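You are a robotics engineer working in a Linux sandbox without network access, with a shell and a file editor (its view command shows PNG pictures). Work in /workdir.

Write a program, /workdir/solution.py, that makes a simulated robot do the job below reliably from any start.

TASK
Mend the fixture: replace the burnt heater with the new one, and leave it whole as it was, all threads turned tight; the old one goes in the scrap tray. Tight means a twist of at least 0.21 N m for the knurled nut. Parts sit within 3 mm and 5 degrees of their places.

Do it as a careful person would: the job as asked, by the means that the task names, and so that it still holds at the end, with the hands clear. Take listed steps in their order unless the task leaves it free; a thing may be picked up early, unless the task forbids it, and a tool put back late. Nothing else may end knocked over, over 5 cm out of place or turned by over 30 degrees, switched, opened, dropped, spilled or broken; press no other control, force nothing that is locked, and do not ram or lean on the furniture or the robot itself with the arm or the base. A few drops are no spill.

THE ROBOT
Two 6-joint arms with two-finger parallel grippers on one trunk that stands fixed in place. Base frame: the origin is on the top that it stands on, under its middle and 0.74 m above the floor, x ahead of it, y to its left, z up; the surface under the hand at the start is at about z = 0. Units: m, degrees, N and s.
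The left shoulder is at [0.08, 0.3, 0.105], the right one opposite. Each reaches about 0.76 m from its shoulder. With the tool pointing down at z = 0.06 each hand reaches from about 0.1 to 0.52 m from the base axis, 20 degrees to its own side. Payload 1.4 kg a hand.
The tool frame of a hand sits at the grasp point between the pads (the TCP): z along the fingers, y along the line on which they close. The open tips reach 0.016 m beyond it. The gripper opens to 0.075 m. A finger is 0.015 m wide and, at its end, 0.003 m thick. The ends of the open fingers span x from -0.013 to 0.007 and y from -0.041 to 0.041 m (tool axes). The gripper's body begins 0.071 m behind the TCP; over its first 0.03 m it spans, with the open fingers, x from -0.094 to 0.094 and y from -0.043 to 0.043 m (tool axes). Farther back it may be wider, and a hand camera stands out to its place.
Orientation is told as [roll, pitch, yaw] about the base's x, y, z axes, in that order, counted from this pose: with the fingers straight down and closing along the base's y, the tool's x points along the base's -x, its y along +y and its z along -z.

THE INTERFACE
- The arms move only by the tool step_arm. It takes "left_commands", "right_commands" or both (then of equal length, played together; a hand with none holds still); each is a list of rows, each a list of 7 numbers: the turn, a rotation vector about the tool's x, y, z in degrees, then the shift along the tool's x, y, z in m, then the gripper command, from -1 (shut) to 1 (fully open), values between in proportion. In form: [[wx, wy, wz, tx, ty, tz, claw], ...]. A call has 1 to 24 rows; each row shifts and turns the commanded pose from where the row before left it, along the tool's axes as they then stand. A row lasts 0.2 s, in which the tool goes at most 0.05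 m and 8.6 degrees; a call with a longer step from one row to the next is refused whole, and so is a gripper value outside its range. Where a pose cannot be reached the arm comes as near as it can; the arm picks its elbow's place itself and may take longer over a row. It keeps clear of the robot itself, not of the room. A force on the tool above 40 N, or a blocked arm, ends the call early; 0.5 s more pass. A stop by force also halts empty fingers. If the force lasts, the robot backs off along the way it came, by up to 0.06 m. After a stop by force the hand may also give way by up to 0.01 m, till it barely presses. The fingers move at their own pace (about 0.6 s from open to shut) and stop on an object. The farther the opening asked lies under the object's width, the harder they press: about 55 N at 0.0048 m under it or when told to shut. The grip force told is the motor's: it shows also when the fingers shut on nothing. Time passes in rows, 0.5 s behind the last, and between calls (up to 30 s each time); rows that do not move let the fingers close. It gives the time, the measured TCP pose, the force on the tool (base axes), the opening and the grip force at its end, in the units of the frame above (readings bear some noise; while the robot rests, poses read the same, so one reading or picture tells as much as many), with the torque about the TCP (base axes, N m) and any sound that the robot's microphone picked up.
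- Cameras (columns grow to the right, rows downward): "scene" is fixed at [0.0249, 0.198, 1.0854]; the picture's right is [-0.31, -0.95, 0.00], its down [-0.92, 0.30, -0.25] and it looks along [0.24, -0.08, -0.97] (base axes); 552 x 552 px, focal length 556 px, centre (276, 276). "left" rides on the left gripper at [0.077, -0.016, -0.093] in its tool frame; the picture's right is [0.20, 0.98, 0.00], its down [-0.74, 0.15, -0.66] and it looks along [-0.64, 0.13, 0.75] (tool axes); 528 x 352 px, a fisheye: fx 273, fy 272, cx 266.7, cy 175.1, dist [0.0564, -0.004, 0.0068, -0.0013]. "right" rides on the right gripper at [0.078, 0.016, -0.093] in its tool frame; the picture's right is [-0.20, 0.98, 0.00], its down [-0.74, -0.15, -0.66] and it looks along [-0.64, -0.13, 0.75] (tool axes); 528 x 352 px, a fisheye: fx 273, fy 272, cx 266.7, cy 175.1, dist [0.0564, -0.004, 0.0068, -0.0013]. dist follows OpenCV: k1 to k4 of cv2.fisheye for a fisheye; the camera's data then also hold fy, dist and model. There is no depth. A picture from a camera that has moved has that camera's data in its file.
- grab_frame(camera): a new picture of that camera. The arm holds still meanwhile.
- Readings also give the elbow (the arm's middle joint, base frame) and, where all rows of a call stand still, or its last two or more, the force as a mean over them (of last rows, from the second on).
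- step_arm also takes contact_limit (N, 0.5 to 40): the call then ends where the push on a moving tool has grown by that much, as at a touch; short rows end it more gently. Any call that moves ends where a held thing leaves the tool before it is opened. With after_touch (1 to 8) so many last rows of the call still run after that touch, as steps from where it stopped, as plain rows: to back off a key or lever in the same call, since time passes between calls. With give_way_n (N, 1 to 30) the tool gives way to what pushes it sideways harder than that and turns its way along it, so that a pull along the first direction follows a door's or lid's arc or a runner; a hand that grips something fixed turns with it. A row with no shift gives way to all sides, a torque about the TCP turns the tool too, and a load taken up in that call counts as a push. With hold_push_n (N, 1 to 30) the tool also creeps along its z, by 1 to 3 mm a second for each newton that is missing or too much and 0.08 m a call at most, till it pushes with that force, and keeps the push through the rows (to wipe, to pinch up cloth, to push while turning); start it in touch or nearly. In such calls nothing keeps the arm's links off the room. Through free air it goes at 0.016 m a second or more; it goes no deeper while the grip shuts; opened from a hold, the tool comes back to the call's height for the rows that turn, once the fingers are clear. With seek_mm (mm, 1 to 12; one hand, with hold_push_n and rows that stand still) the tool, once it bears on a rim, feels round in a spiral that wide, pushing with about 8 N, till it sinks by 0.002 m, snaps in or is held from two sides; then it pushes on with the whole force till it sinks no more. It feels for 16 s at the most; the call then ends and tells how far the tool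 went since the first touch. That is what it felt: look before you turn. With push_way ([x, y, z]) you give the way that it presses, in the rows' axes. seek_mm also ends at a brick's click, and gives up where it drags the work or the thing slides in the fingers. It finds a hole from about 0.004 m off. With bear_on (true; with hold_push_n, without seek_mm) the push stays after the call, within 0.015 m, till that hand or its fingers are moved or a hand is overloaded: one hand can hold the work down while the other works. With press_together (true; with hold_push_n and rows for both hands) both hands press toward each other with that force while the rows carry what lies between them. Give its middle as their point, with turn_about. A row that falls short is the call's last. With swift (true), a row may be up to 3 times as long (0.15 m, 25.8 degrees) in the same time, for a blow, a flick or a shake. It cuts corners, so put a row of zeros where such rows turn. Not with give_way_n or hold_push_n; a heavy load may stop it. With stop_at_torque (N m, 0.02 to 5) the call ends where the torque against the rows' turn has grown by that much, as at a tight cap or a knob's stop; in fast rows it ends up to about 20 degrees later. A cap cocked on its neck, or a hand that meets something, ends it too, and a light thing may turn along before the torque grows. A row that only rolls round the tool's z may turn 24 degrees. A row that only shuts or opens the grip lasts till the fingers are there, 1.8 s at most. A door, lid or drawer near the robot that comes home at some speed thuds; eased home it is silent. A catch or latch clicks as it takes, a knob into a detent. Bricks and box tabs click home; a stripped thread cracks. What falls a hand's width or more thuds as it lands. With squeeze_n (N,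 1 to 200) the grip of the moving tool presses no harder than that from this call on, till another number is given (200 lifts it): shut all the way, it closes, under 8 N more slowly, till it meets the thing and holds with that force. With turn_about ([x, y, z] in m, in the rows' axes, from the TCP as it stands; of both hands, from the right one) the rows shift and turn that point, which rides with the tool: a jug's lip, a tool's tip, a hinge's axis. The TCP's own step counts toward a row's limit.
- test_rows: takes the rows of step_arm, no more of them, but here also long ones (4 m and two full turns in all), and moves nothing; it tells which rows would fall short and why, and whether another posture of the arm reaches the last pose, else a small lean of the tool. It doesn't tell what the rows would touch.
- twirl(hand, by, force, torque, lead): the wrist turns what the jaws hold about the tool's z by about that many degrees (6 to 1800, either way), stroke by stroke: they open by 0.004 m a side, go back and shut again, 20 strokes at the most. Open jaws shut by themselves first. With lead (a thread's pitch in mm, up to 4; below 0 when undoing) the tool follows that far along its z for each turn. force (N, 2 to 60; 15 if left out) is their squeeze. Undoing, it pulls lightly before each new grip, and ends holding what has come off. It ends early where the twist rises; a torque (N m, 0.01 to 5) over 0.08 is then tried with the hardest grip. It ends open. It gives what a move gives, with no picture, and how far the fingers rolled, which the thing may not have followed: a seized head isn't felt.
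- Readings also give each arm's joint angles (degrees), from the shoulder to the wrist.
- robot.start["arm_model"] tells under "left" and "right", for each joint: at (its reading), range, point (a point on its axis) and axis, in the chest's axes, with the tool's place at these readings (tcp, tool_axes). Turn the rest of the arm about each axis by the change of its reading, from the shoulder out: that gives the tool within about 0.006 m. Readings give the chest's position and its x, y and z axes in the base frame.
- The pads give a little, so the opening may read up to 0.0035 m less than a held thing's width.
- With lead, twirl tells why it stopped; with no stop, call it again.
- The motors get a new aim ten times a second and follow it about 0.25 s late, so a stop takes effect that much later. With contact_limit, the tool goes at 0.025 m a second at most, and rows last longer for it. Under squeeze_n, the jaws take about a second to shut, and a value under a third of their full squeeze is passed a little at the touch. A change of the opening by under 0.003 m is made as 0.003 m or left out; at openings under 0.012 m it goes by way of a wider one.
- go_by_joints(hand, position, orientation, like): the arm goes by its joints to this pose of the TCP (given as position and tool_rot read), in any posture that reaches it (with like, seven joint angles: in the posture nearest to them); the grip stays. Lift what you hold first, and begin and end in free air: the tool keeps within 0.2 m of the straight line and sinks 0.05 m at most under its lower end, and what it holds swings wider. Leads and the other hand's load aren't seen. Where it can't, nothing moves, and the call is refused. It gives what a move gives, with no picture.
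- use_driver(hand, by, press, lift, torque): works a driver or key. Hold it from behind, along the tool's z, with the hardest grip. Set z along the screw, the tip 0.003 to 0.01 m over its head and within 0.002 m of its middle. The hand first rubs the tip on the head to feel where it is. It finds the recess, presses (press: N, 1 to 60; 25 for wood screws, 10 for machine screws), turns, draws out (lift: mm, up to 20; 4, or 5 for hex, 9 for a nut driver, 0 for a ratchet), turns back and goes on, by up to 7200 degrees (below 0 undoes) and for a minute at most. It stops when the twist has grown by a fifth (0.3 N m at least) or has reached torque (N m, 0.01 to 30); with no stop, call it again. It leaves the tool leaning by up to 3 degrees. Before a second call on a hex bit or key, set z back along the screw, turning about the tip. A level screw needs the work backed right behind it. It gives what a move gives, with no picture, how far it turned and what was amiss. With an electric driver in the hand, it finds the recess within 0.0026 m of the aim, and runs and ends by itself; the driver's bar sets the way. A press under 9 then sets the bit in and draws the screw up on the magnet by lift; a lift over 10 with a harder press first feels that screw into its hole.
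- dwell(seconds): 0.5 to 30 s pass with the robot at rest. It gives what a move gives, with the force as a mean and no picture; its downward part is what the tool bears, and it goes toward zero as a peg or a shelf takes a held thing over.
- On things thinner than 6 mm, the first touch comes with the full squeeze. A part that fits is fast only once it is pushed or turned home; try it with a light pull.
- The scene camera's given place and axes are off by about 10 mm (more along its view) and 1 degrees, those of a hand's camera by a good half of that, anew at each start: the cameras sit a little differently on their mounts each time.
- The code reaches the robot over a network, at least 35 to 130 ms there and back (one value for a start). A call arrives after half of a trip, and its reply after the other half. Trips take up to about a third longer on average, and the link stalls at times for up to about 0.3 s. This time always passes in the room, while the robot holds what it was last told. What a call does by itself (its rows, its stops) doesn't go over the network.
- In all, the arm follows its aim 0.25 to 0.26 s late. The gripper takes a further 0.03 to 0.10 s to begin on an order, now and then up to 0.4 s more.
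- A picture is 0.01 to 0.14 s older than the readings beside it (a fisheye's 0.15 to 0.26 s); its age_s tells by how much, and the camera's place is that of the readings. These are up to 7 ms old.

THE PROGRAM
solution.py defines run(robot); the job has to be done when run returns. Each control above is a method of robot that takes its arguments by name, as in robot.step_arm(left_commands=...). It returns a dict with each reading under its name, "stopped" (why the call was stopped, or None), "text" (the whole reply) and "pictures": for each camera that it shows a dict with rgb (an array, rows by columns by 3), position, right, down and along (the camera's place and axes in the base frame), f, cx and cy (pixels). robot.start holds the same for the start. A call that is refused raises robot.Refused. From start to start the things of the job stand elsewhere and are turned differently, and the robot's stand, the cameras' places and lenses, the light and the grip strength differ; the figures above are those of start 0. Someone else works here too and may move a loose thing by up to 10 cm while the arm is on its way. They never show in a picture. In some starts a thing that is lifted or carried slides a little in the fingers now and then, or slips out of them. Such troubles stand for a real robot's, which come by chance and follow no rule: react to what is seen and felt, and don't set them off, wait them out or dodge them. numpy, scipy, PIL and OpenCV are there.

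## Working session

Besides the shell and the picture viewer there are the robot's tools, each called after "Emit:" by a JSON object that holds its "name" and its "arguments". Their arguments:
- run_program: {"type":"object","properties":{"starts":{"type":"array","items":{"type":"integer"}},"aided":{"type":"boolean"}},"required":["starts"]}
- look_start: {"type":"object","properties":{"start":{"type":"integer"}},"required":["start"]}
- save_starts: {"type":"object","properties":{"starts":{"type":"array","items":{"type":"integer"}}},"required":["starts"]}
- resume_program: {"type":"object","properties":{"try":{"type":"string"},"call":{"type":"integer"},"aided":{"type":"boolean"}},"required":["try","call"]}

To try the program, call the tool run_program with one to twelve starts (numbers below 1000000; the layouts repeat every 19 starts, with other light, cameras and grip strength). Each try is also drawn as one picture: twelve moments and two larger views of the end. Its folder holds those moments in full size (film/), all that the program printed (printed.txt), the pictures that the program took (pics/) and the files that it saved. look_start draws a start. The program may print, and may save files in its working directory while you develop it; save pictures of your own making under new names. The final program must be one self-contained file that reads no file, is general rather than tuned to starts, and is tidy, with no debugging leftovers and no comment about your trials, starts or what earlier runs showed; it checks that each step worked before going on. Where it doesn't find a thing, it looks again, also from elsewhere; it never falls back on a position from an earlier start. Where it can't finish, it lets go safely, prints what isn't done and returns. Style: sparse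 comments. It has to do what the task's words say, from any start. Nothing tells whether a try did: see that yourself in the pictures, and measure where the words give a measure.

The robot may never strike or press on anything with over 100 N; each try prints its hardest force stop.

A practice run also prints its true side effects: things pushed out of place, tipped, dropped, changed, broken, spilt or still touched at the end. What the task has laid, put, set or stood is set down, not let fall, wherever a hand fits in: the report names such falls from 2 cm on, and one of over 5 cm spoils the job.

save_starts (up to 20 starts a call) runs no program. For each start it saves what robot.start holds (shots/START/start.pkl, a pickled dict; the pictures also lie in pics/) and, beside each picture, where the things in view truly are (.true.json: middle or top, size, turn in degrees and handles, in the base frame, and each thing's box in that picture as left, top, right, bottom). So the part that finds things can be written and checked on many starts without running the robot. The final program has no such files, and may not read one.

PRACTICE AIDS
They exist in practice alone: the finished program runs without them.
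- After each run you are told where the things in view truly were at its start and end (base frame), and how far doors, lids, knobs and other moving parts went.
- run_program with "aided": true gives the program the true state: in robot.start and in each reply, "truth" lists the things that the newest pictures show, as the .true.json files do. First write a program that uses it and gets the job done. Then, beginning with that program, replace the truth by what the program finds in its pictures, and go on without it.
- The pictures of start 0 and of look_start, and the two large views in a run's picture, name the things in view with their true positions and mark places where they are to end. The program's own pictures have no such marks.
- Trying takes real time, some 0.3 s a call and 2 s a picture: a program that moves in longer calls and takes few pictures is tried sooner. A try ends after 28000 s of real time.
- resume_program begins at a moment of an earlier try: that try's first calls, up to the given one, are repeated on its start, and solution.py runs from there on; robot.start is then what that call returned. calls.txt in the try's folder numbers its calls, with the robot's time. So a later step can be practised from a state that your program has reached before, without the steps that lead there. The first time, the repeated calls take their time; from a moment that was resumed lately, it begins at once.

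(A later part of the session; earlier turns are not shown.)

```bash
cd /workdir && cat src/cell.py
```

```text
# Seeing and going

TABLE = lattice(np.arange(0.02, 0.52, 0.004), np.arange(-0.72, 0.72, 0.004), [0])


class Cell:
    """The arms and cameras, and what they know of the things."""

    def __init__(self, robot):
        self.arms, self.scene = [Arm(robot, "left"), Arm(robot, "right")], Overview(robot)
        self.belief, self.room = Belief(), Room()
        self.fixture, self.tray = make_fixture(), make_tray()
        self.nuts, self.bar, self.sink = [make_nut(post) for post in POSTS], make_bar(), make_sink()
        self.old, self.new = make_heater("burnt heater", "dark"), make_heater("new heater", "copper")
        self.seated, self.standing = [self.old, self.sink, self.bar, *self.nuts], []
        self.belief.reset(self.scene, SCENE_SPREAD)
        for arm in self.arms:
            self.belief.reset(arm, ARM_SPREAD)

    def other(self, arm):
        return self.arms[arm is self.arms[0]]

    def nearest(self, place):
        return min(self.arms, key=lambda arm: norm(arm.base - place[:2, 3]))

    def pose_of(self, part):
        return self.fixture.pose @ part.sits if part in self.seated else part.pose

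    def shape_of(self, thing, without=None):
        parts = self.seated if thing is self.fixture else []
        return sum((part.shape.moved(part.sits) for part in parts if part is not without), thing.shape)

    def stand(self, thing, place, shift=4, angle=3):
        thing.pose = place
        self.belief.reset(thing, [shift * MM, shift * MM, angle * DEG])
        if thing not in self.standing:
            self.standing.append(thing)

    def screen(self, eye, thing):
        """What may hide a thing, in the camera's frame."""
        others = [other for other in self.standing if other not in (thing, self.tray)]
        bulk = sum((self.shape_of(other, thing).bulk().moved(other.pose) for other in others), Shape()).moved(inv(eye.camera()))
        if eye in self.arms:
            bulk += fingers(eye.gap, eye.mount[1, 3]).bulk(MM).moved(inv(eye.mount))
            if eye.load not in (None, thing):
                bulk += eye.load.shape.bulk(2 * MM).moved(inv(eye.mount) @ eye.load.hold)
        return bulk

    def observe(self, eye, picture, thing):
        """Corrects the belief by a thing, if that shows about where it should."""
        guess, slack, _ = self.belief.expect(eye, thing)
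        sight = Sight(picture, self.shape_of(thing), self.screen(eye, thing))
        fit = match([sight], guess, slack)
        if thing is self.fixture:
            seen = fit.found > 0.38 and fit.length > 60
        else:
            solid = picture.shows("bare", apply(fit.view, thing.core)).mean() < 0.07
            seen = fit.found > 0.24 and fit.length > 15 and solid and tint(sight, thing, fit.view) > 0.4
        if seen:
            self.belief.update(eye, thing, fit)
            thing.sure = True
        return seen

    def haunts(self, thing):
        """Where to look: a thing that has moved stands near its last place, on table that was bare before."""
        free = np.ones(len(TABLE), bool)
        if thing.sure:
            distance = norm(TABLE - thing.pose[:3, 3], axis=1)
            free = (distance < thing.size[1]) | (distance < 0.25) & self.room.seen_bare(TABLE)
        for other in self.standing:
            if other not in (thing, self.tray):
                free &= (np.abs(apply(inv(other.pose), TABLE)) > other.size / 2 + 0.008)[:, :2].any(1)
        return TABLE[free]

    def discover(self, eye, picture, thing):
        shape, screen = self.shape_of(thing), self.screen(eye, thing)
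        like, place, fit = search(picture, eye.camera(), thing, shape, screen, self.haunts(thing))
        if like < (0.38 if eye is self.scene else 0.44) or norm(place[:2, 3] - self.nearest(place).base) > 0.5:
            return False
        twist = 0 if thing.pose is None else yaw_of(thing.pose) - yaw_of(place)
        twist = pose(yaw=twist - wrap(twist, thing.period) if thing.period else twist)
        if thing is not self.fixture or thing.pose is None:
            self.stand(thing, place @ twist, 100, 20)
        guess, slack, _ = self.belief.expect(eye, thing)
        self.belief.update(eye, thing, Fit([Sight(picture, shape, screen)], guess, slack, fit.view @ twist, (2, 2)))
        thing.sure |= thing is self.fixture
        return True

    def look(self, arm):
        self.belief.age(arm)
        picture = arm.grab()
        if arm.load:
            self.check_hold(arm, picture)
        picture.anchored = self.fixture in self.standing and self.observe(arm, picture, self.fixture)
        if picture.anchored or arm.ready:
            self.room.carve(picture, arm.camera())
        return picture

    def check_hold(self, arm, picture):
        """Measures how the load sits between the fingers, where it may slide down and swivel."""
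        part = arm.load
        if not arm.holds(part):
            raise Mishap(f"the {part.name} isn't held")
        sights = [Sight(picture, part.shape, fingers(arm.gap, arm.mount[1, 3]).bulk(MM).moved(inv(arm.mount)))]
        hold, play = (part.hold, 2) if part.first_hold is None else (part.first_hold, 0.6)
        lever = rigid_sway(-UP * part.grasp) @ np.kron(np.eye(2), hold[:3, :3].T)
        slacks = [spread((play, 0.3, slide), (0.4, swivel if part.period else 0.7, 0.4)) for slide, swivel in ((0.8, 1), (6, 4))]
        fit = likeliest(sights, [(inv(arm.mount) @ hold, lever @ slack @ lever.T) for slack in slacks], 0.05)
        if fit.found > 0.3:
            part.hold = arm.mount @ fit.view
            if part.first_hold is None:
                part.first_hold = part.hold

    def on_fixture(self, arm, picture, part):
        """A sight of a part, in the fixture's frame."""
        return Sight(picture, part.shape, self.screen(arm, part), inv(arm.camera()) @ self.fixture.pose)

    def check_seat(self, arm, part):
        """Fits a part about where it should sit on the fixture."""
        tilt = 1 if part.period else 0.05
        options = [(part.sits, spread(1, 0.7 * tilt)), (part.sits, spread((2, 2, 5), 3 * tilt))]
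        return likeliest([self.on_fixture(arm, self.look(arm), part)], options, 0.15)

    def perched(self, arm, part):
        """Looks from three sides whether a fallen part lies on the fixture, and how."""
        sights, over = [], arm.polar(self.fixture.pose @ part.seat)
        for roll in (0, 70, -70):
            self.travel(arm, arm.upright(over[0], np.clip(over[1], 0.19, 0.33), TRAVEL, roll * DEG))
            sights.append(self.on_fixture(arm, self.look(arm), part))
        fit = rummage(sights, part, part.seat)
        clear = fit.view[2, 3] > part.seat[2, 3] - 0.012 and fit.view[2, 2] > 0.8
        if not clear or fit.found < 0.3 or fit.length < 50 or np.mean([tint(sight, part, fit.view) for sight in sights]) < 0.6:
            return False
        if part in self.standing:
            self.standing.remove(part)
            self.seated.append(part)
        part.sits, part.fitted = fit.view, False
        return True

    def sight(self, arm, thing):
        """Looks at a thing; a loose one that has been moved is looked for."""
        picture = self.look(arm)
        if thing in self.seated:
            if not picture.anchored and self.belief.vagueness(arm, self.fixture) > 3.5 * MM:
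                raise Mishap("the fixture doesn't show")
            return
        self.belief.doubt(thing, 2, 2)
        if not self.observe(arm, picture, thing):
            if not self.discover(arm, picture, thing):
                self.hunt([thing])
            raise Mishap(f"the {thing.name} wasn't where expected")

    def lookouts(self, last):
        """Pictures from one place after another, beginning over a thing's last place."""
        known = next((place for place in (last, self.fixture.pose) if place is not None), np.eye(4))
        first = self.nearest(known)
        if last is not None:
            arm = next((arm for arm in self.arms if arm.out and arm.polar(last)[1] < 0.46), first)
            bearing, distance = arm.polar(last)[:2]
            for roll in (0, 90, -90):
                self.travel(arm, arm.upright(bearing, np.clip(distance, 0.19, 0.33), TRAVEL, roll * DEG))
                yield arm, self.look(arm)
        yield self.scene, self.scene.grab()
        for arm in (first, self.other(first)):
            for bearing, roll in ((0, 0), (0, -50), (50, 0), (50, 50)):
                self.travel(arm, arm.upright(bearing * DEG * arm.inward, min(0.22, arm.corridor), TRAVEL, roll * DEG * arm.inward))
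                yield arm, self.look(arm)
                if roll == 0:
                    yield self.scene, self.scene.grab()

    def hunt(self, things):
        for _ in range(2):
            for eye, picture in self.lookouts(things[0].pose):
                things = [thing for thing in things if not self.discover(eye, picture, thing)]
                if not things:
                    return
            for thing in things:
                thing.sure = False
        raise Trouble("can't find the " + " or the ".join(thing.name for thing in things))

    def rise(self, arm):
        tool = arm.tool()
        if tool[2, 3] < TRAVEL - 0.012:
            arm.move(pose([*tool[:2, 3], TRAVEL], yaw=yaw_of(tool)) @ FLIP)

    def withdraw(self, arm):
        if arm.out:
            self.rise(arm)
            arm.swing(arm.upright(0, min(0.24, arm.corridor), TRAVEL, 0))
            arm.out = False

    def travel(self, arm, goal):
        """Goes to stand high over a pose, with the other arm out of the way."""
        self.withdraw(self.other(arm))
        arm.out = True
        self.rise(arm)
        arm.swing(at_height(goal, TRAVEL))

    def sight_in(self, arm):
        """Finds the errors of an arm's camera and joints."""
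        for roll in (40, -40, 0):
            self.travel(arm, arm.upright(10 * DEG * arm.inward, min(0.23, arm.corridor), TRAVEL, roll * DEG * arm.inward))
            if arm.find_mount():
                break
        else:
            raise Trouble(f"the {arm.name} camera doesn't see its fingers")
        views = 0
        for back, roll in ((0.04, 0), (0.03, 55), (0.03, -55), (0.1, 0), (0, 80), (0, -80)):
            bearing, distance = arm.polar(self.fixture.pose)[:2]
            self.travel(arm, arm.upright(bearing, np.clip(distance - back, 0.19, 0.33), TRAVEL, roll * DEG))
            picture = self.look(arm)
            views += picture.anchored or self.discover(arm, picture, self.fixture)
            if views == 3:
                break
        if views < 2:
            raise Trouble(f"the {arm.name} camera doesn't find the fixture")
        arm.ready = True

    def survey(self):
        picture = self.scene.grab()
        if not self.discover(self.scene, picture, self.fixture):
            self.hunt([self.fixture])
        missing = [thing for thing in (self.tray, self.new) if not self.discover(self.scene, picture, thing)]
        self.sight_in(self.nearest(self.fixture.pose))
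        self.room.carve(picture, self.scene.camera())
        if missing:
            self.hunt(missing)

    def review(self):
        picture = self.scene.grab()
        self.observe(self.scene, picture, self.fixture)
        self.room.carve(picture, self.scene.camera())

    def chart(self, *ignored):
        things = [(thing, (self.shape_of(thing), thing.pose)) for thing in self.standing]
        self.room.chart([item for thing, item in things if thing not in ignored], [item for thing, item in things if thing in ignored])
```

```bash
cd /workdir && cat src/job.py src/main.py
```

```text
# Handling parts

NEAR = 0.03
GUESSES = np.array([[0, 0], [0, 0], [1.7, 0], [-1.7, 0], [0, 1.2], [0, -1.2], [3.4, 0], [-3.4, 0]]) * MM


class Handler(Cell):
    def reaches(self, arm, place, height):
        bearing, distance, z, _ = arm.polar(place)
        return distance < REACH and arm.lean(arm.upright(bearing, distance, z + height, 45 * DEG)) < 1.5 * DEG

    def server(self, part):
        """The arm that works at a part's seat."""
        main, seat = self.nearest(self.fixture.pose), self.fixture.pose @ part.seat
        return main if main.polar(seat)[1] < 0.39 else self.nearest(seat)

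    def plan_grasp(self, arm, part):
        """The part's pose in the tool's frame for the easiest grasp; long parts are best taken as before."""
        place = self.pose_of(part)
        self.chart(self.fixture if part in self.seated else part)
        scores = []
        for twist in np.arange(0, 2 * np.pi - 0.01, part.period or 15 * DEG):
            hold = inv(pose(UP * part.grasp, yaw=twist) @ FLIP)
            tool = place @ inv(hold)
            score = self.room.ease(arm, tool[None, :3, 3], yaw_of(tool), part.size[1] + 0.02)[0]
            if part.hold is not None and part.period > np.pi / 2 and norm(turn_of(inv(hold) @ part.hold)) < 1:
                score += 0.015
            scores.append((score - 0.01 * (arm.lean(raised(tool, NEAR)) / DEG - 1).clip(0) if score > -np.inf else score, hold))
        score, hold = max(scores, key=lambda item: item[0])
        if score == -np.inf:
            raise Trouble(f"the {part.name} is out of reach")
        return hold

    def approach(self, arm, part):
        """Brings the open fingers round a part, and tells how they will hold it."""
        def goal(back=0):
            return self.pose_of(part) @ pose(UP * back) @ inv(hold)

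        if not arm.ready:
            self.sight_in(arm)
        hold = self.plan_grasp(arm, part)
        arm.opening = WIDEST
        self.travel(arm, goal())
        self.sight(arm, part)
        arm.move(goal(NEAR))
        self.sight(arm, part)
        arm.grip(part.size[1] + 0.017)
        arm.settle(goal(NEAR), MM)
        arm.move(goal(), 0.008)
        self.sight(arm, part)
        arm.settle(goal(), 0.7 * MM)
        return hold

    def close(self, arm, part):
        arm.grip(0)
        if not arm.holds(part):
            raise Mishap(f"the fingers missed the {part.name}")

    def lift(self, arm, part, hold):
        """Takes a gripped part off its seat or the table."""
        entry = part.entry if part in self.seated else 0
        (self.seated if part in self.seated else self.standing).remove(part)
        arm.load, part.hold, part.first_hold, part.fitted = part, hold, None, False
        start = arm.tool()
        arm.move(raised(start, entry + 0.012), 0.005, free=False)
        arm.move(raised(start, entry + 0.02), 0.005)
        self.look(arm)

    def take(self, arm, part):
        hold = self.approach(arm, part)
        self.close(arm, part)
        arm.relax()
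        self.lift(arm, part, pose(apply(inv(arm.tool()), self.pose_of(part)[:3, 3]) * [1, 0, 1], hold[:3, :3]))

    def fetch(self, arm, part):
        """Gets a part into this hand, by way of the table if only the other one reaches it."""
        for _ in range(4):
            if arm.load is part:
                return
            if self.other(arm).load is part:
                self.park(self.other(arm), True)
            elif part in self.seated:
                self.take(self.server(part), part)
            else:
                self.take(arm if self.reaches(arm, part.pose, part.grasp + NEAR) else self.nearest(part.pose), part)
        raise Mishap(f"the {part.name} doesn't get to the {arm.name} hand")

    def let_go(self, arm, place=None):
        part = arm.load
        arm.relax()
        arm.load = None
        if place is None:
            self.seated.append(part)
            part.fitted = True
        else:
            self.stand(part, place)
        arm.grip(part.size[1] + 0.015)
        arm.move(raised(arm.tool(), NEAR), 0.008)
        arm.grip(WIDEST)

    def set_down(self, arm, place):
        """Lowers the load till it stands at a place."""
        part = arm.load
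        self.travel(arm, place @ inv(part.hold))
        arm.move(raised(place @ inv(part.hold), NEAR))
        self.look(arm)
        goal = place @ inv(part.hold)
        arm.move(raised(goal, 0.008), 0.008)
        arm.settle(raised(goal, 0.008), 1.5 * MM)
        for depth in np.arange(4, 17, 3) * MM:
            arm.move(raised(goal, -depth), 0.004, free=False)
            if arm.tool()[2, 3] > goal[2, 3] - depth + 2.5 * MM:
                break
        landed = arm.tool() @ part.hold
        if landed[2, 3] > place[2, 3] + 0.008:
            self.room.block(place[:3, 3])
            raise Mishap(f"something lies under the {part.name}")
        self.let_go(arm, pose([*landed[:2, 3], place[2, 3]], yaw=yaw_of(landed)))
        self.sight(arm, part)

    def park(self, arm, shared=False):
        part = arm.load
        self.review()
        self.chart()
        for tool in self.room.spots(arm, part, self.other(arm), shared):
            if arm.lean(raised(tool, NEAR)) < DEG:
                twist = yaw_of(FLIP @ part.hold)
                return self.set_down(arm, pose([*tool[:2, 3], 0], yaw=yaw_of(tool) + twist))
        raise Trouble(f"there is no room to put the {part.name} down")

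    def insert(self, arm):
        """Lowers the load into its seat, or a nut onto its stud."""
        part = arm.load
        twists = np.arange(0, 2 * np.pi - 0.01, part.period or 15 * DEG)
        rolls = [arm.polar(self.fixture.pose @ part.seat @ pose(yaw=twist) @ inv(part.hold))[3] for twist in twists]
        if part in self.nuts:
            twist = twists[np.argmin(np.abs(np.array(rolls) - 95 * DEG))]
        else:
            twist = 0 if part.period > np.pi / 2 and abs(rolls[0]) < 108 * DEG else twists[np.argmin(np.abs(rolls))]
        part.sits = part.seat = part.seat @ pose(yaw=twist)
        offset = np.zeros(3)

        def goal(height):
            return pose(offset + UP * height) @ self.fixture.pose @ part.seat @ inv(part.hold)

        def height():
            return (inv(self.fixture.pose @ part.seat) @ arm.tool() @ part.hold)[2, 3]

        weight = (1, 1, 0.3, 0.02, 0.02, 0.02 + 0.3 * part.size[0])
        self.travel(arm, goal(0))
        self.look(arm)
        arm.settle(at_height(goal(0), TRAVEL), MM, weight)
        for guess in GUESSES:
            arm.move(goal(part.entry + 0.014), 0.012)
            self.look(arm)
            offset = arm.tool()[:3, :2] @ guess
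            arm.move(goal(part.entry + 0.004), 0.005)
            arm.settle(goal(part.entry + 0.004), weight=weight)
            self.look(arm)
            arm.settle(goal(part.entry + 0.004), weight=weight)
            drag = np.zeros(3)
            for _ in range(4):
                arm.move(pose(drag) @ goal(part.entry - 0.006), 0.003, free=False)
                if height() < part.entry - 1.8 * MM:
                    if part in self.nuts:
                        return
                    arm.move(pose(drag / 2) @ goal(-0.005), 0.003, free=False)
                    if height() < 0.004:
                        return
                drag += (goal(0) - arm.tool())[:3, 3] * [1.2, 1.2, 0]
            arm.move(goal(part.entry + 0.008), 0.004, free=False)
        self.park(arm)
        raise Mishap(f"the {part.name} doesn't go in")

    def recover(self):
        """Gets the working hand clear after a mishap, and finds what it has lost."""
        for arm in self.arms:
            if arm.out:
                arm.grip(0 if arm.load else max(arm.opening, arm.gap + 0.015))
                lost = arm.load if arm.load and not arm.holds(arm.load) else None
                if lost:
                    fall = arm.tool() @ lost.hold
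                    arm.load = None
                    self.stand(lost, pose([*fall[:2, 3], 0], yaw=yaw_of(fall)), 40, 30)
                self.rise(arm)
                if lost:
                    arm.grip(WIDEST)
                    if norm((fall - self.fixture.pose @ lost.seat)[:2, 3]) > 0.05 or not self.perched(arm, lost):
                        self.hunt([lost])


# The job

LEAD = 1.25 * MM / (2 * np.pi)
THREAD = 7.4 * MM
STROKE = 114 * DEG
TIGHT = 0.4


class Job(Handler):
    def over(self, nut):
        return raised(self.pose_of(nut), nut.grasp)

    def regrip(self, arm, nut, roll, look):
        """Takes a new hold on a nut at one end of the wrist's stroke; tells the wrist's own friction."""
        arm.grip(nut.size[1] + 0.015)
        arm.roll(self.over(nut), roll)
        friction = abs(arm.twist)
        if look:
            self.sight(arm, nut)
        arm.settle(arm.upright(*arm.polar(self.over(nut))[:3], roll), 1.2 * MM)
        self.close(arm, nut)
        return friction

    def spin(self, arm, nut, roll, bias):
        """Turns the gripped nut, following its thread with a light pull or push."""
        start = arm.polar(arm.tool())[3]
        arm.roll(raised(self.over(nut), bias), roll, (roll - start) * LEAD, free=False)
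        nut.sits = raised(nut.sits, (arm.polar(arm.tool())[3] - start) * LEAD)

    def caught(self, arm):
        """Tells by a light pull whether the gripped nut is on its thread; if so, the pull is let go."""
        aim, z = arm.aim, arm.tool()[2, 3]
        arm.move(raised(arm.tool(), 0.014), 0.004, free=False)
        if arm.tool()[2, 3] - z > 0.005:
            return False
        arm.send([aim])
        return True

    def take(self, arm, part):
        (self.unscrew if part in self.nuts and part in self.seated else super().take)(arm, part)

    def unscrew(self, arm, nut):
        self.approach(arm, nut)
        for stroke in range(20):
            self.regrip(arm, nut, -STROKE, stroke % 3 == 0)
            hold = pose(UP * (arm.tool()[2, 3] - nut.sits[2, 3])) @ FLIP
            self.spin(arm, nut, STROKE, 0)
            nut.sits = raised(nut.seat, min(nut.rise(), THREAD))
            if nut.rise() > THREAD / 2 and not self.caught(arm):
                return self.lift(arm, nut, hold)
        raise Trouble("a nut doesn't come off")

    def start_thread(self, arm, nut):
        self.insert(arm)
        nut.sits = raised(nut.seat, THREAD)
        start = arm.polar(arm.tool())[3]
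        arm.roll(at_height(self.fixture.pose @ nut.seat, arm.tool()[2, 3] - 0.003), -STROKE, -MM, free=False)
        if not self.caught(arm):
            raise Mishap("the nut's thread hasn't caught")
        nut.sits = raised(nut.seat, THREAD - (start + STROKE) * LEAD)
        self.let_go(arm)

    def run_down(self, arm, nut):
        """Turns a nut till it is tight. The bar rocks on the heat sink, so the first one only goes to its place."""
        alone = any(other not in self.seated for other in self.nuts)
        self.approach(arm, nut)
        for stroke in range(18):
            friction, roll = self.regrip(arm, nut, STROKE, stroke % 3 == 0), STROKE
            while roll > 5 * DEG - STROKE:
                slack = nut.rise() if alone else sum(other.rise() for other in self.nuts) - 0.6 * MM
                roll = max(roll - max(slack / LEAD, 15 * DEG), -STROKE)
                self.spin(arm, nut, roll, -MM if slack > 0.5 * MM else 0)
                if arm.twist > friction + TIGHT or nut.rise() < (0.1 * MM if alone else -3 * MM):
                    tight = arm.twist > friction + TIGHT
                    arm.relax()
                    arm.grip(nut.size[1] + 0.015)
                    arm.move(raised(arm.tool(), NEAR), 0.008)
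                    return tight or alone
        return False

    def take_off(self, part):
        arm = self.server(part)
        if part in self.seated:
            self.take(arm, part)
        if arm.load:
            self.park(arm)

    def scrapped(self, part):
        return part in self.standing and (np.abs(apply(inv(self.tray.pose), part.pose[:3, 3])) < self.tray.size / 2 - 0.015)[:2].all()

    def scrap(self, part):
        arm = self.server(part)
        if not self.reaches(arm, self.tray.pose, part.grasp + 2 * NEAR):
            arm = self.nearest(self.tray.pose)
        if not self.scrapped(part):
            self.fetch(arm, part)
            self.travel(arm, arm.upright(*arm.polar(self.tray.pose)[:3], 0))
            self.sight(arm, self.tray)
            options = [raised(self.tray.pose, TRAY_FLOOR) @ pose(yaw=k * np.pi / 2) for k in range(4)]
            self.set_down(arm, min(options, key=lambda option: abs(arm.polar(option @ inv(part.hold))[3])))
        self.travel(arm, arm.upright(*arm.polar(self.tray.pose)[:3], 0))
        self.sight(arm, self.tray)
        self.sight(arm, part)
        if not self.scrapped(part):
            raise Mishap(f"the {part.name} isn't in the tray")

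    def confirm(self, arm, part):
        """Checks that a part sits in its place; one look is enough unless it leaves a doubt."""
        fit = self.check_seat(arm, part)
        if fit.found > 0.2 and part.at_home(fit.view):
            return
        if not self.perched(arm, part):
            self.seated.remove(part)
            self.stand(part, at_height(self.fixture.pose @ part.seat, 0), 40, 30)
            self.hunt([part])
        elif part.at_home(part.sits):
            part.sits, part.fitted = part.seat, True
            return
        raise Mishap(f"the {part.name} doesn't sit right")

    def put_in(self, part):
        arm = self.server(part)
        if part not in self.seated or not part.fitted:
            self.fetch(arm, part)
            self.insert(arm)
            self.let_go(arm)
        self.confirm(arm, part)

    def screw_on(self, nut):
        arm = self.server(nut)
        if not nut.fitted:
            self.fetch(arm, nut)
            self.start_thread(arm, nut)
        if not self.run_down(arm, nut):
            raise Trouble("a nut doesn't get tight")
        if nut.rise() > 3 * MM:
            self.unscrew(arm, nut)
            raise Mishap("the nut jams on its thread")
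        self.confirm(arm, nut)

    def steps(self):
        return [
            ("find the things", self.survey),
            *((f"take off the {part.name}", self.take_off, part) for part in (*self.nuts, self.bar, self.sink)),
            ("scrap the burnt heater", self.scrap, self.old),
            *((f"put in the {part.name}", self.put_in, part) for part in (self.new, self.sink, self.bar)),
            *(("screw on a nut", self.screw_on, nut) for nut in self.nuts),
            ("tighten the first nut", self.screw_on, self.nuts[0]),
            ("clear the hands", self.retire),
        ]

    def retire(self):
        for arm in self.arms:
            if arm.load:
                self.park(arm)
            self.withdraw(arm)

    def persist(self, action, *parts):
        for attempt in range(8):
            try:
                if attempt:
                    self.recover()
                return action(*parts)
            except Mishap as mishap:
                print("Trying again:", mishap)
        raise Trouble("too many mishaps")
def run(robot):
    job = Job(robot)
    steps = job.steps()
    try:
        while steps:
            job.persist(*steps[0][1:])
            steps.pop(0)
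        print("The fixture is mended.")
    except (Trouble, robot.Refused) as trouble:
        print(f"Stopped: {trouble}. Not done: {', '.join(step[0] for step in steps)}.")
        try:
            job.recover()
            job.persist(job.retire)
        except (Mishap, Trouble, robot.Refused) as trouble:
            print(f"The hands aren't clear: {trouble}.")
```

```bash
cd /workdir && cat src/arm.py src/belief.py src/find.py src/parts.py
```

```text
# Arms

TRAVEL = 0.16
WIDEST = 0.075
LIMIT_MARGIN = 1.7 * DEG
FRICTION = np.array([0.3, 0.2, 0.92, 0.68, 0.7, 0.52]) * DEG
SAG = np.array([0, -0.17, -0.15, 0, 0, 0]) * DEG
BACKLASH = np.array([0.18, 0.05, 0.04, 0.1, 0.13, 0.09]) * DEG
JERK = 0.12 * DEG
SUBSETS = [list(s) for n in range(1, 7) for s in itertools.combinations(range(6), n)]


def fingers(gap, eye_y):
    """The fingers' outline and bulk in the tool's frame, for a camera at that y."""
    shape = prism(oblong(76, 130, -31), -120, -57, "")
    for side in (-1, 1):
        def spot(x, y, z):
            return [x, side * (y + gap / MM / 2), z]

        near = [1, 0, 0]
        edges = line(spot(5.6, 3.2, 14.7), spot(5.6, 7.4, -9.2), near, near) + line(spot(5.6, 8.5, -12.4), spot(5.6, 22.9, -47.3), near, near)
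        if gap / 2 - side * eye_y > 0.012:
            edges += line(spot(-9.8, -0.2, 11.9), spot(-44.6, 1.8, -27.4), near, near) + line(spot(4.9, 0.3, 16.4), spot(-7.2, -0.3, 14.2), near, near)
        shape += Shape(edges)
        slices = [[spot(x, y, z) for x in (5.6, far) for y in (0, out)] for z, far, out in ((16, -8, 3), (-10.5, -29, 7.7), (-49, -63, 23.7), (-90, -63, 25))]
        shape += hull(slices[0] + slices[1]) + hull(slices[1] + slices[2] + slices[3])
    return shape


class Arm:
    """Moves one arm in joint space, making up for its friction and for the errors of its readings."""

    def __init__(self, robot, side):
        start = robot.start
        model = start["arm_model"][side]
        chest = pose(start["chest position"], np.transpose(start["chest axes"]))
        self.robot, self.name = robot, side
        self.used = [i for i, axis in enumerate(model["axis"]) if norm(axis) > 0.5]
        self.zero = np.array(model["at"])[self.used] * DEG
        self.low, self.high = np.array(model["range"])[self.used].T * DEG + [[LIMIT_MARGIN], [-LIMIT_MARGIN]]
        self.pivots = apply(chest, model["point"])[self.used]
        axes = np.array(model["axis"])[self.used] @ chest[:3, :3].T
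        self.axes = axes / norm(axes, axis=1)[:, None]
        self.rest = chest @ pose(model["tcp"], np.transpose(model["tool_axes"]))
        self.base = self.pivots[0, :2]
        self.offset, self.drift, self.stand, self.wrist = np.zeros(6), np.zeros(6), np.eye(4), np.eye(4)
        self.q, self.moved = self.zero, np.zeros(6)
        self.motor = self.aim = self.q
        self.stickiness, self.last_way = np.full(6, 0.92), np.zeros(6)
        self.opening, self.gap, self.twist = WIDEST, start[side + "_finger_gap"], 0.0
        self.mount = self.told_mount = inv(self.rest) @ Picture(start["pictures"][side]).pose
        self.load, self.ready, self.out, self.knocks = None, False, False, 0
        self.inward = -np.sign(self.base[1])
        self.corridor = np.clip(self.polar(self.rest)[1] - 0.07, 0.175, 0.27)

    def chain(self, q):
        """The tool's pose, and each joint's pivot and axis."""
        T, pivots, axes = np.eye(4), [], []
        for pivot, axis, angle in zip(self.pivots, self.axes, q - self.zero):
            pivots.append(T[:3, :3] @ pivot + T[:3, 3])
            axes.append(T[:3, :3] @ axis)
            R = turn(axis * angle)
            T[:3, 3] += T[:3, :3] @ (pivot - R @ pivot)
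            T[:3, :3] = T[:3, :3] @ R
        return T @ self.rest, np.array(pivots), np.array(axes)

    def invert(self, goal, q, low=-np.inf, high=np.inf):
        """Joint angles for a pose of the chain; at a joint's limit the tool leans."""
        weight = np.array([1, 1, 1, 0.01, 0.01, 0.01])
        for _ in range(40):
            T, pivots, axes = self.chain(q)
            miss = weight * np.r_[goal[:3, 3] - T[:3, 3], turn_of(goal @ inv(T))]
            J = (weight * np.c_[np.cross(axes, T[:3, 3] - pivots), axes]).T
            step, free = np.zeros(6), np.ones(6, bool)
            for _ in range(3):
                A = J[:, free]
                step[free] = np.linalg.solve(A.T @ A + 1e-7 * np.eye(free.sum()), A.T @ (miss - J[:, ~free] @ step[~free]))
                step *= min(1, 0.3 / max(np.abs(step).max(), 1e-9))
                allowed = np.clip(q + step, low, high) - q
                blocked = np.abs(allowed - step) > 1e-9
                step, free = allowed, free & ~blocked
                if not blocked.any() or not free.any():
                    break
            q = q + step
            if np.abs(step).max() < 1e-5:
                break
        return q

    def solve(self, goal, q):
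        """Joint readings for a true pose."""
        error = self.offset + self.drift
        return self.invert(inv(self.stand) @ goal @ inv(self.wrist), q + error, self.low + error, self.high + error) - error

    def tool(self, q=None):
        return self.stand @ self.chain((self.q if q is None else q) + self.offset + self.drift)[0] @ self.wrist

    def lean(self, goal):
        """By what angle the tool would miss an upright pose."""
        bearing, distance, z, roll = self.polar(goal)
        q = self.zero
        for share in (0.5, 1):
            q = self.solve(self.upright(bearing * share, distance, z, roll * share), q)
        shift, spin = np.split(nudge_of(inv(goal) @ self.tool(q)), 2)
        return norm(spin) + norm(shift) / 0.05

    def camera(self):
        return self.tool() @ self.mount

    def sway(self, point):
        """How a point that rides on the camera moves with each unknown."""
        T, pivots, axes = self.chain(self.q + self.offset + self.drift)
        axes = axes @ self.stand[:3, :3].T
        joints = np.c_[np.cross(axes, point - apply(self.stand, pivots)), axes].T
        return np.c_[joints, joints, rigid_sway(point - [*self.base, 0]), np.r_[(self.stand @ T)[:3, :3], np.zeros((3, 3))]]

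    def correct(self, change):
        offset, drift, stand, wrist = np.split(change, [6, 12, 18])
        foot = pose([*self.base, 0])
        self.offset, self.drift = self.offset + offset, self.drift + drift
        self.stand, self.wrist = foot @ nudge(stand) @ inv(foot) @ self.stand, self.wrist @ pose(wrist)

    def polar(self, T):
        """Bearing and distance from the arm's base, height, and the tool's yaw from that bearing."""
        x, y = T[:2, 3] - self.base
        bearing = np.arctan2(y, x)
        return np.array([bearing, np.hypot(x, y), T[2, 3], wrap(yaw_of(T) - bearing)])

    def upright(self, bearing, distance, z, roll):
        return pose([*(self.base + distance * np.array([np.cos(bearing), np.sin(bearing)])), z], yaw=bearing + roll) @ FLIP

    def note(self, told, seed):
        """Takes in a reading of the tool's pose; each link trails its motor by the backlash."""
        self.motor = self.invert(told, seed)
        q = np.clip(self.q, self.motor - BACKLASH, self.motor + BACKLASH)
        self.moved, self.q = self.moved + np.abs(q - self.q), q

    def band(self, q):
        """How far each joint's aim has to lead its motor before that moves."""
        return self.stickiness * (FRICTION + np.eye(6)[1] * 2.9 * DEG * self.polar(self.chain(q)[0])[1])

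    def send(self, aims, hold=2, swift=False):
        """Plays joint aims as rows."""
        rows, last, claw = [], self.chain(self.aim)[0], 2 * self.opening / WIDEST - 1
        for aim in aims:
            T = self.chain(aim)[0]
            shift, spin = np.split(nudge_of(inv(last) @ T), 2)
            n = int(max(norm(spin) / ((20 if swift else 8.3) * DEG), norm(shift) / 0.048)) + 1
            rows += [np.r_[spin / n / DEG, shift / n @ turn(spin * i / n), claw] for i in range(n)]
            last, self.aim, self.last_way = T, aim, np.zeros(6)
        rows += [np.r_[np.zeros(6), claw]] * hold
        for chunk in np.array_split(np.array(rows), (len(rows) + 23) // 24):
            reply = self.robot.step_arm(**{self.name + "_commands": chunk.tolist()}, swift=swift)
            axes = Rotation.from_euler("xyz", reply[self.name + "_tool_rot"], degrees=True).as_matrix()
            self.note(pose(reply[self.name + "_position"], axes) @ FLIP, np.array(reply[self.name + "_joint angles"])[self.used] * DEG)
            self.gap, self.twist = reply[self.name + "_finger_gap"], reply[self.name + "_torque"][2]
            if reply["stopped"] or "out of reach" in reply["text"]:
                self.aim = self.motor
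                self.knocks += "force" in (reply["stopped"] or "")
                if self.knocks > 3:
                    self.knocks = 0
                    raise Trouble(f"the {self.name} hand keeps meeting something")
                raise Mishap(reply["stopped"] or "out of reach")

    def follow(self, path, free=True, gentle=False, swift=False):
        """Follows joint angles. In free air, where the motors come to rest tells their friction and where their aim is."""
        before, lag_before, way_before = self.motor, self.aim - self.motor - SAG, self.last_way
        anchor, aim, way, aims = self.q, self.aim, np.zeros(6), []
        for q in path:
            moves = np.abs(q - anchor) > 0.06 * DEG
            now = np.where(moves, np.sign(q - anchor), way)
            self.q, way = np.where(now != way, anchor, self.q), now
            lead = way * (self.band(q) + BACKLASH) + SAG
            if gentle and not aims:
                aims.append(np.where(moves, anchor + lead, aim))
            aim, anchor = np.where(moves, q + lead, aim), np.where(moves, q, anchor)
            aims.append(aim)
        self.send(aims, swift=swift)
        if free:
            band, lag = self.band(self.q), self.aim - self.motor - SAG
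            slid = (way != 0) & (np.abs(self.motor - before) > 0.08 * DEG)
            if norm(self.motor - before) < 3 * DEG:
                ratio = np.clip(way * (lag - lag_before) / (2 * band), 0.7, 1.3)
                self.stickiness = np.clip(self.stickiness * np.where(slid & (way == -way_before), ratio**0.2, 1), 0.6, 1.4)
            self.last_way, most = way * slid, 0.25 * DEG + 0.1 * norm(self.motor - before)
            self.aim = self.aim + np.clip(np.where(slid, 0.7 * (way * band - lag), np.clip(lag, -1.2 * band, 1.2 * band) - lag), -most, most)

    def trace(self, goals):
        path = [self.q]
        for goal in goals:
            path.append(self.solve(goal, path[-1]))
        return path[1:]

    def move(self, goal, step=0.025, free=True):
        """Goes in a straight line, slowing at the end."""
        start = self.tool()
        change = nudge_of(inv(start) @ goal)
        n = int(max(norm(change[:3]) / step, norm(change[3:]) / (7.5 * DEG))) + 1
        shares = [*np.arange(1, n) / n, 1 - 0.3 / n, 1]
        self.follow(self.trace(start @ nudge(change * s) for s in shares), free, gentle=step < 0.015)

    def swing(self, goal):
        """Goes round the base to an upright pose, drawn in if the way is long."""
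        stops = [self.polar(self.tool()), self.polar(goal)]
        if abs(stops[1][0] - stops[0][0]) > 15 * DEG:
            stops[1:1] = [np.minimum(stop, [np.inf, self.corridor, np.inf, np.inf]) for stop in stops]
        path = stops[:1]
        for start, end in zip(stops, stops[1:]):
            bearing, distance, z, roll = end - start
            n = max(norm([bearing * end[1], distance, z]) / 0.035, abs(bearing + roll) / (7.8 * DEG), abs(roll) / (12 * DEG))
            path += list(np.linspace(start, end, int(np.ceil(n)) + 1)[1:])
        path.insert(-1, 0.3 * path[-2:][0] + 0.7 * path[-1])
        self.follow(self.trace(self.upright(*stop) for stop in path[1:]))

    def roll(self, place, roll, rise=0.0, free=True):
        """Turns the upright tool about the plumb line through a place."""
        start = self.polar(place)
        start[3] = self.polar(self.tool())[3]
        change = np.array([0, 0, rise, roll - start[3]])
        n = int(abs(change[3]) / (15 * DEG)) + 1
        shares = [0.3 / n, *np.arange(1, n) / n, 1 - 0.3 / n, 1]
        self.follow(self.trace(self.upright(*(start + change * s)) for s in shares), free, swift=True)

    def settle(self, goal, tolerance=0.3 * MM, weight=(1, 1, 0.5, 0.03, 0.03, 0.03)):
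        """Trims the pose with those joints whose jerks cost the least."""
        goal = self.tool(self.solve(goal, self.q))
        for _ in range(4):
            T = self.tool()
            miss = np.r_[goal[:3, 3] - T[:3, 3], turn_of(goal @ inv(T))] * weight
            J = self.sway(T[:3, 3])[:, :6] * np.array(weight)[:, None]
            jerks = (JERK * norm(J, axis=0)) ** 2
            best, least = None, miss @ miss - (0.1 * MM) ** 2
            for subset in SUBSETS:
                change = np.zeros(6)
                change[subset] = np.linalg.lstsq(J[:, subset], miss, rcond=None)[0]
                change = np.clip(self.q + change, np.minimum(self.low, self.q), np.maximum(self.high, self.q)) - self.q
                cost = norm(miss - J @ change) ** 2 + 0.5 * jerks[subset].sum()
                if cost < least:
                    best, least = change, cost
            if best is None or norm(miss) < tolerance:
                break
            self.follow([self.q + best], gentle=True)

    def relax(self):
        self.send([self.motor + SAG])

    def grip(self, opening):
        self.opening = min(opening, WIDEST)
        self.send([], hold=1)

    def holds(self, part):
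        return -0.007 < self.gap - part.size[1] < 0.004

    def grab(self):
        picture = Picture(self.robot.grab_frame(camera=self.name)["pictures"][self.name])
        self.note(picture.pose @ inv(self.told_mount), self.motor)
        return picture

    def find_mount(self):
        """Finds where the camera really sits from how it sees the fingers."""
        sights = []
        for opening in (0.015, 0.03, 0.055, WIDEST):
            self.grip(opening)
            sights.append((self.grab(), self.gap))
        mount = self.told_mount
        for slack in (spread(7, 0.6), spread(1.5, 0.6)):
            shapes = [Sight(picture, Shape(fingers(gap, mount[1, 3]).edges)) for picture, gap in sights]
            fit = match(shapes, pose(inv(mount)[:3, 3], self.told_mount[:3, :3].T), slack)
            mount = inv(fit.view)
        if fit.found > 0.6:
            self.mount = mount
        return fit.found > 0.6
# What is where

DRIFT_SPREAD = np.array([0.12, 0.12, 0.15, 0.2, 0.2, 0.2]) * DEG
ARM_SPREAD = np.r_[np.array([2, 1.5, 2, 2.5, 2.5, 2.5]) * DEG, DRIFT_SPREAD, np.array([6, 6, 3]) * MM, np.array([1.5, 1.5, 0.1]) * DEG, [1.5 * MM] * 3]
SCENE_SPREAD = np.r_[np.array([12, 12, 18]) * MM, [1.2 * DEG] * 3]
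PLAY = np.array([0.1, 0.03, 0.05, 0.1, 0.15, 0.15]) * DEG


class Overview:
    name, load = "scene", None

    def __init__(self, robot):
        self.robot, self.pose = robot, Picture(robot.start["pictures"]["scene"]).pose

    def camera(self):
        return self.pose

    def sway(self, point):
        return rigid_sway(point - self.pose[:3, 3])

    def correct(self, change):
        self.pose = pose(self.pose[:3, 3] + change[:3], turn(change[3:]) @ self.pose[:3, :3])

    def grab(self):
        return Picture(self.robot.grab_frame(camera="scene")["pictures"]["scene"])


class Belief:
    """A Kalman filter over the errors of the cameras' poses and the places of resting things."""

    def __init__(self):
        self.slots, self.cov = {}, np.zeros((0, 0))

    def reset(self, owner, spreads):
        if owner not in self.slots:
            self.slots[owner] = len(self.cov) + np.arange(len(spreads))
            self.cov = np.pad(self.cov, (0, len(spreads)))
        slot = self.slots[owner]
        self.cov[slot, :] = self.cov[:, slot] = 0
        self.cov[slot, slot] = np.square(spreads)

    def doubt(self, thing, shift, angle):
        slot = self.slots[thing]
        self.cov[slot, slot] += np.square([shift * MM, shift * MM, angle * DEG])

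    def age(self, arm):
        """Lets go of what was known of an arm's passing errors as it moves."""
        slot, keep = self.slots[arm][6:12], np.exp(-norm(arm.moved) / (60 * DEG))
        self.cov[slot, :] *= keep
        self.cov[:, slot] *= keep
        self.cov[slot, slot] += (1 - keep**2) * DRIFT_SPREAD**2 + PLAY**2 * np.minimum(arm.moved / (0.3 * DEG), 1)
        arm.drift, arm.moved = arm.drift * keep, np.zeros(6)

    def expect(self, eye, thing):
        """The thing's pose in the camera's frame, its covariance, and how it hangs on the unknowns."""
        H = np.zeros((6, len(self.cov)))
        H[:, self.slots[eye]] = -np.kron(np.eye(2), thing.pose[:3, :3].T) @ eye.sway(thing.pose[:3, 3])
        H[[0, 1, 5], self.slots[thing]] = 1
        return inv(eye.camera()) @ thing.pose, H @ self.cov @ H.T + spread(0.2, 0.1), H

    def vagueness(self, arm, thing):
        """How well the fingers' place is known against a thing."""
        _, slack, _ = self.expect(arm, thing)
        lever = rigid_sway((inv(thing.pose) @ arm.tool())[:3, 3])[:3]
        return np.trace(lever @ slack @ lever.T) ** 0.5

    def update(self, eye, thing, fit):
        total = np.zeros(len(self.cov))
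        for _ in range(3):
            guess, slack, H = self.expect(eye, thing)
            gain = self.cov @ H.T @ np.linalg.inv(slack)
            change = gain @ (nudge_of(inv(guess) @ fit.view) + H @ total) - total
            total += change
            for owner, slot in self.slots.items():
                owner.correct(change[slot])
        self.cov -= gain @ (slack - np.linalg.inv(np.linalg.inv(slack) + fit.info)) @ gain.T
        self.cov = (self.cov + self.cov.T) / 2
# Finding things


def tint(sight, thing, view):
    """The share of a thing's top in view that has its colour."""
    face = apply(sight.frame @ view, thing.face)
    face = face[sight.picture.inside(sight.picture.project(face)) & (sight.screen.depth(np.eye(4), face) > 1)]
    return (sight.picture.shows(thing.colour, face).sum() + 0.5) / (len(face) + 1)


def likeness(picture, thing, fit):
    """How far a fit looks like the thing standing on the table, from 0 to 1."""
    face = picture.shows(thing.colour, apply(fit.view, thing.face)).mean()
    body = np.zeros(picture.size[::-1], np.uint8)
    pixels = picture.project(apply(fit.view, thing.shape.points))
    cv2.fillConvexPoly(body, cv2.convexHull(np.rint(pixels).astype(np.int32)), 1)
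    near, far = (cv2.dilate(body, np.ones((n, n), np.uint8)) for n in (5, 11))
    table = (picture.colours["table"] | picture.colours["red"])[far > near].mean() if (far > near).any() else 0
    return fit.found * min(1, face / 0.7) * min(1, 0.2 + table / 0.6) * min(1, fit.length / 12)


def search(picture, camera, thing, shape, screen, spots):
    """The best (likeness, pose, fit) for a thing at any of the spots."""
    back = inv(camera)
    spots = spots[picture.shows(thing.colour, apply(back, spots + UP * thing.face[0, 2]))]
    rim = np.flatnonzero(shape.face_a[:, 2] > 0.9)
    rim = rim[shape.points[rim, 2] > 0.7 * thing.face[0, 2]]
    rim = rim[:: max(1, len(rim) // 40)]
    scores, places = [np.zeros(0)], [np.zeros((0, 4))]
    for yaw in np.arange(0, thing.period + 0.001, min(30 * DEG, 0.012 / thing.size[0])):
        R = turn(UP * yaw).T
        share = picture.shows(thing.colour, apply(back, spots[:, None] + thing.face @ R)).mean(1)
        likely = spots[share > 0.45]
        points = apply(back, likely[:, None] + shape.points[rim] @ R)
        scores.append(picture.support(points, shape.steps[rim] @ R @ camera[:3, :3], 3 if picture.dist is None else 9) + 0.3 * share[share > 0.45])
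        places.append(np.c_[likely, np.full(len(likely), yaw)])
    scores, places = np.concatenate(scores), np.concatenate(places)
    tilt = 1.2 if picture.dist is None else 3
    slack = np.diag(np.square([4 * MM, 4 * MM, 3 * MM, tilt * DEG, tilt * DEG, min(8 * DEG, 0.007 / thing.size[0])]))
    best = (0, None, None)
    for _ in range(10):
        if not len(scores):
            break
        place = places[scores.argmax()]
        fit = match([Sight(picture, shape, screen)], back @ pose(place[:3], yaw=place[3]), slack)
        found = camera @ fit.view
        best = max(best, (likeness(picture, thing, fit), pose([*found[:2, 3], 0], yaw=yaw_of(found)), fit), key=lambda x: x[0])
        others = norm(places[:, :3] - place[:3], axis=1) > 0.6 * thing.size[1]
        scores, places = scores[others], places[others]
    return best


def rummage(sights, part, guess):
    """The best fit for a part that lies askew somewhere near a pose."""
    random = np.random.default_rng(0)
    scale = np.sqrt(np.diag(spread((20, 20, 12), (15, 10, 20)) if part.period else spread((1.5, 1.5, 8), 0.2)))
    rim = random.permutation(np.flatnonzero(part.shape.face_a[:, 2] > 0.9))[:50]
    points, steps = np.r_[part.shape.points[rim], part.face], part.shape.steps[rim]

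    def score(changes, reach):
        total = -0.002 * np.square(changes / scale).sum(1)
        for picture, _, _, frame in sights:
            places, ways = scatter(frame @ guess, changes, points, steps)
            total += picture.support(places[:, : len(rim)], ways, reach) + 0.3 * picture.shows(part.colour, places[:, len(rim) :]).mean(1)
        return total

    fits = []
    for _ in range(5):
        draws = random.normal(size=(8000, 6)) * scale
        for reach, noise in ((25, 0.4), (15, 0.25), (15, 0.15), (9, 0.1), (9, 0.06), (5, 0)):
            best = draws[np.argsort(-score(draws, reach))[:20]]
            draws = np.r_[best, np.repeat(best, 50, 0) + random.normal(size=(1000, 6)) * scale * noise]
        fits.append(match(sights, guess @ nudge(best[0]), np.diag(np.square(0.15 * scale))))
    return max(fits, key=lambda fit: fit.found * fit.length**0.5)
# The things, in mm, each with its origin under its middle; x runs along the bar

POSTS, PINS = (-80, 80), (-49, 49)
TRAY_FLOOR = 4 * MM


def hexagon(diameter, x):
    angles = np.arange(6) * np.pi / 3 + np.pi / 6
    return np.c_[np.cos(angles), np.sin(angles)] * diameter / 2 + [x, 0]


def rounded(length, width, radius):
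    angles = np.arange(4)[:, None] * np.pi / 2 + np.linspace(np.pi, 1.5 * np.pi, 4)
    middles = oblong(length - 2 * radius, width - 2 * radius)[:, None]
    return (middles + radius * np.stack([np.cos(angles), np.sin(angles)], -1)).reshape(-1, 2)


class Thing:
    """period is the turn after which it looks the same; grasp and entry are heights over its foot:
    that of the TCP, and that by which it must rise to be clear of its seat."""

    def __init__(self, name, shape, size, colour, period=180, seat=(0, 0, 0), grasp=0, entry=0):
        self.name, self.shape, self.colour = name, shape, colour
        self.size, self.period = np.array(size) * MM, period * DEG
        self.seat, self.grasp, self.entry = pose(np.array(seat) * MM), grasp * MM, entry * MM
        self.face = lattice(np.linspace(-0.32, 0.32, 5), [-0.25, 0, 0.25], [1]) * self.size
        self.core = shape.points - (shape.points - UP * self.size / 2) * 4 * MM / self.size
        self.sits, self.fitted = self.seat, True
        self.pose, self.sure = None, False
        self.hold = self.first_hold = None

    def rise(self):
        return self.sits[2, 3] - self.seat[2, 3]

    def at_home(self, sits):
        shift, spin = np.split(nudge_of(inv(self.seat) @ sits), 2)
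        return norm(shift) < 3.5 * MM and norm(spin) < 4.5 * DEG

    def correct(self, change):
        self.pose = self.pose @ pose([*change[:2], 0], yaw=change[2])


def make_fixture():
    shape = prism(oblong(209.3, 109.1), 0, 11.6, "t") + prism(oblong(60, 60), 11.6, 25.9) + mark(oblong(36.9, 36.9), 25.9)
    for post, pin, clamp in zip(POSTS, PINS, (-112.8, 112.8)):
        shape += prism(hexagon(13.9, post), 11.6, 67.5, "st") + prism(circle(7.7, post), 67.5, 95.7, "st")
        shape += prism(circle(12, pin), 11.6, 44.2, "st") + prism(circle(4.7, pin), 44.2, 57.5, "st")
        shape += prism(oblong(24.6, 20.3, clamp), 0, 15.4, "t") + prism(hexagon(11, clamp * 1.03), 15.4, 20, "t")
    fixture = Thing("fixture", shape, (250, 110, 109), "blue")
    fixture.face = lattice(np.linspace(-50, 50, 7), [-6, 6], [84.7]) * MM
    return fixture


def make_nut(post):
    shape = prism(circle(29.6), 14.3, 24) + prism(circle(16.3), 0, 14.3, "sb")
    return Thing("nut", shape, (29.6, 29.6, 24), "dark", 0, (post, 0, 85), 22, 10.7)


def make_bar():
    shape = sum((mark(circle(10.3, post), 11) for post in POSTS), prism(oblong(188, 26.1), 0, 11))
    return Thing("load bar", shape, (188, 26.1, 11), "blue", 180, (0, 0, 73.7), 18.5, 22)


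def make_sink():
    shape = prism(oblong(111.6, 53.7), 0, 6.1) + prism(oblong(80, 53.7), 6.1, 27, "s")
    shape += Shape([row for x in (-40, 40) for row in line([x, -26.8, 27], [x, 26.8, 27], UP, [np.sign(x), 0, 0])])
    shape = sum((mark(circle(6.8, pin), 6.1) for pin in PINS), shape)
    return Thing("heat sink", shape, (111.6, 53.7, 27), "grey", 180, (0, 0, 46), 25, 11.5)


def make_heater(name, colour):
    return Thing(name, prism(oblong(31.8, 31.8), 0, 28), (31.8, 31.8, 28), colour, 90, (0, 0, 18), 28, 8)


def make_tray():
    return Thing("tray", prism(rounded(130, 100, 10), 0, 28), (130, 100, 28), "red")
```

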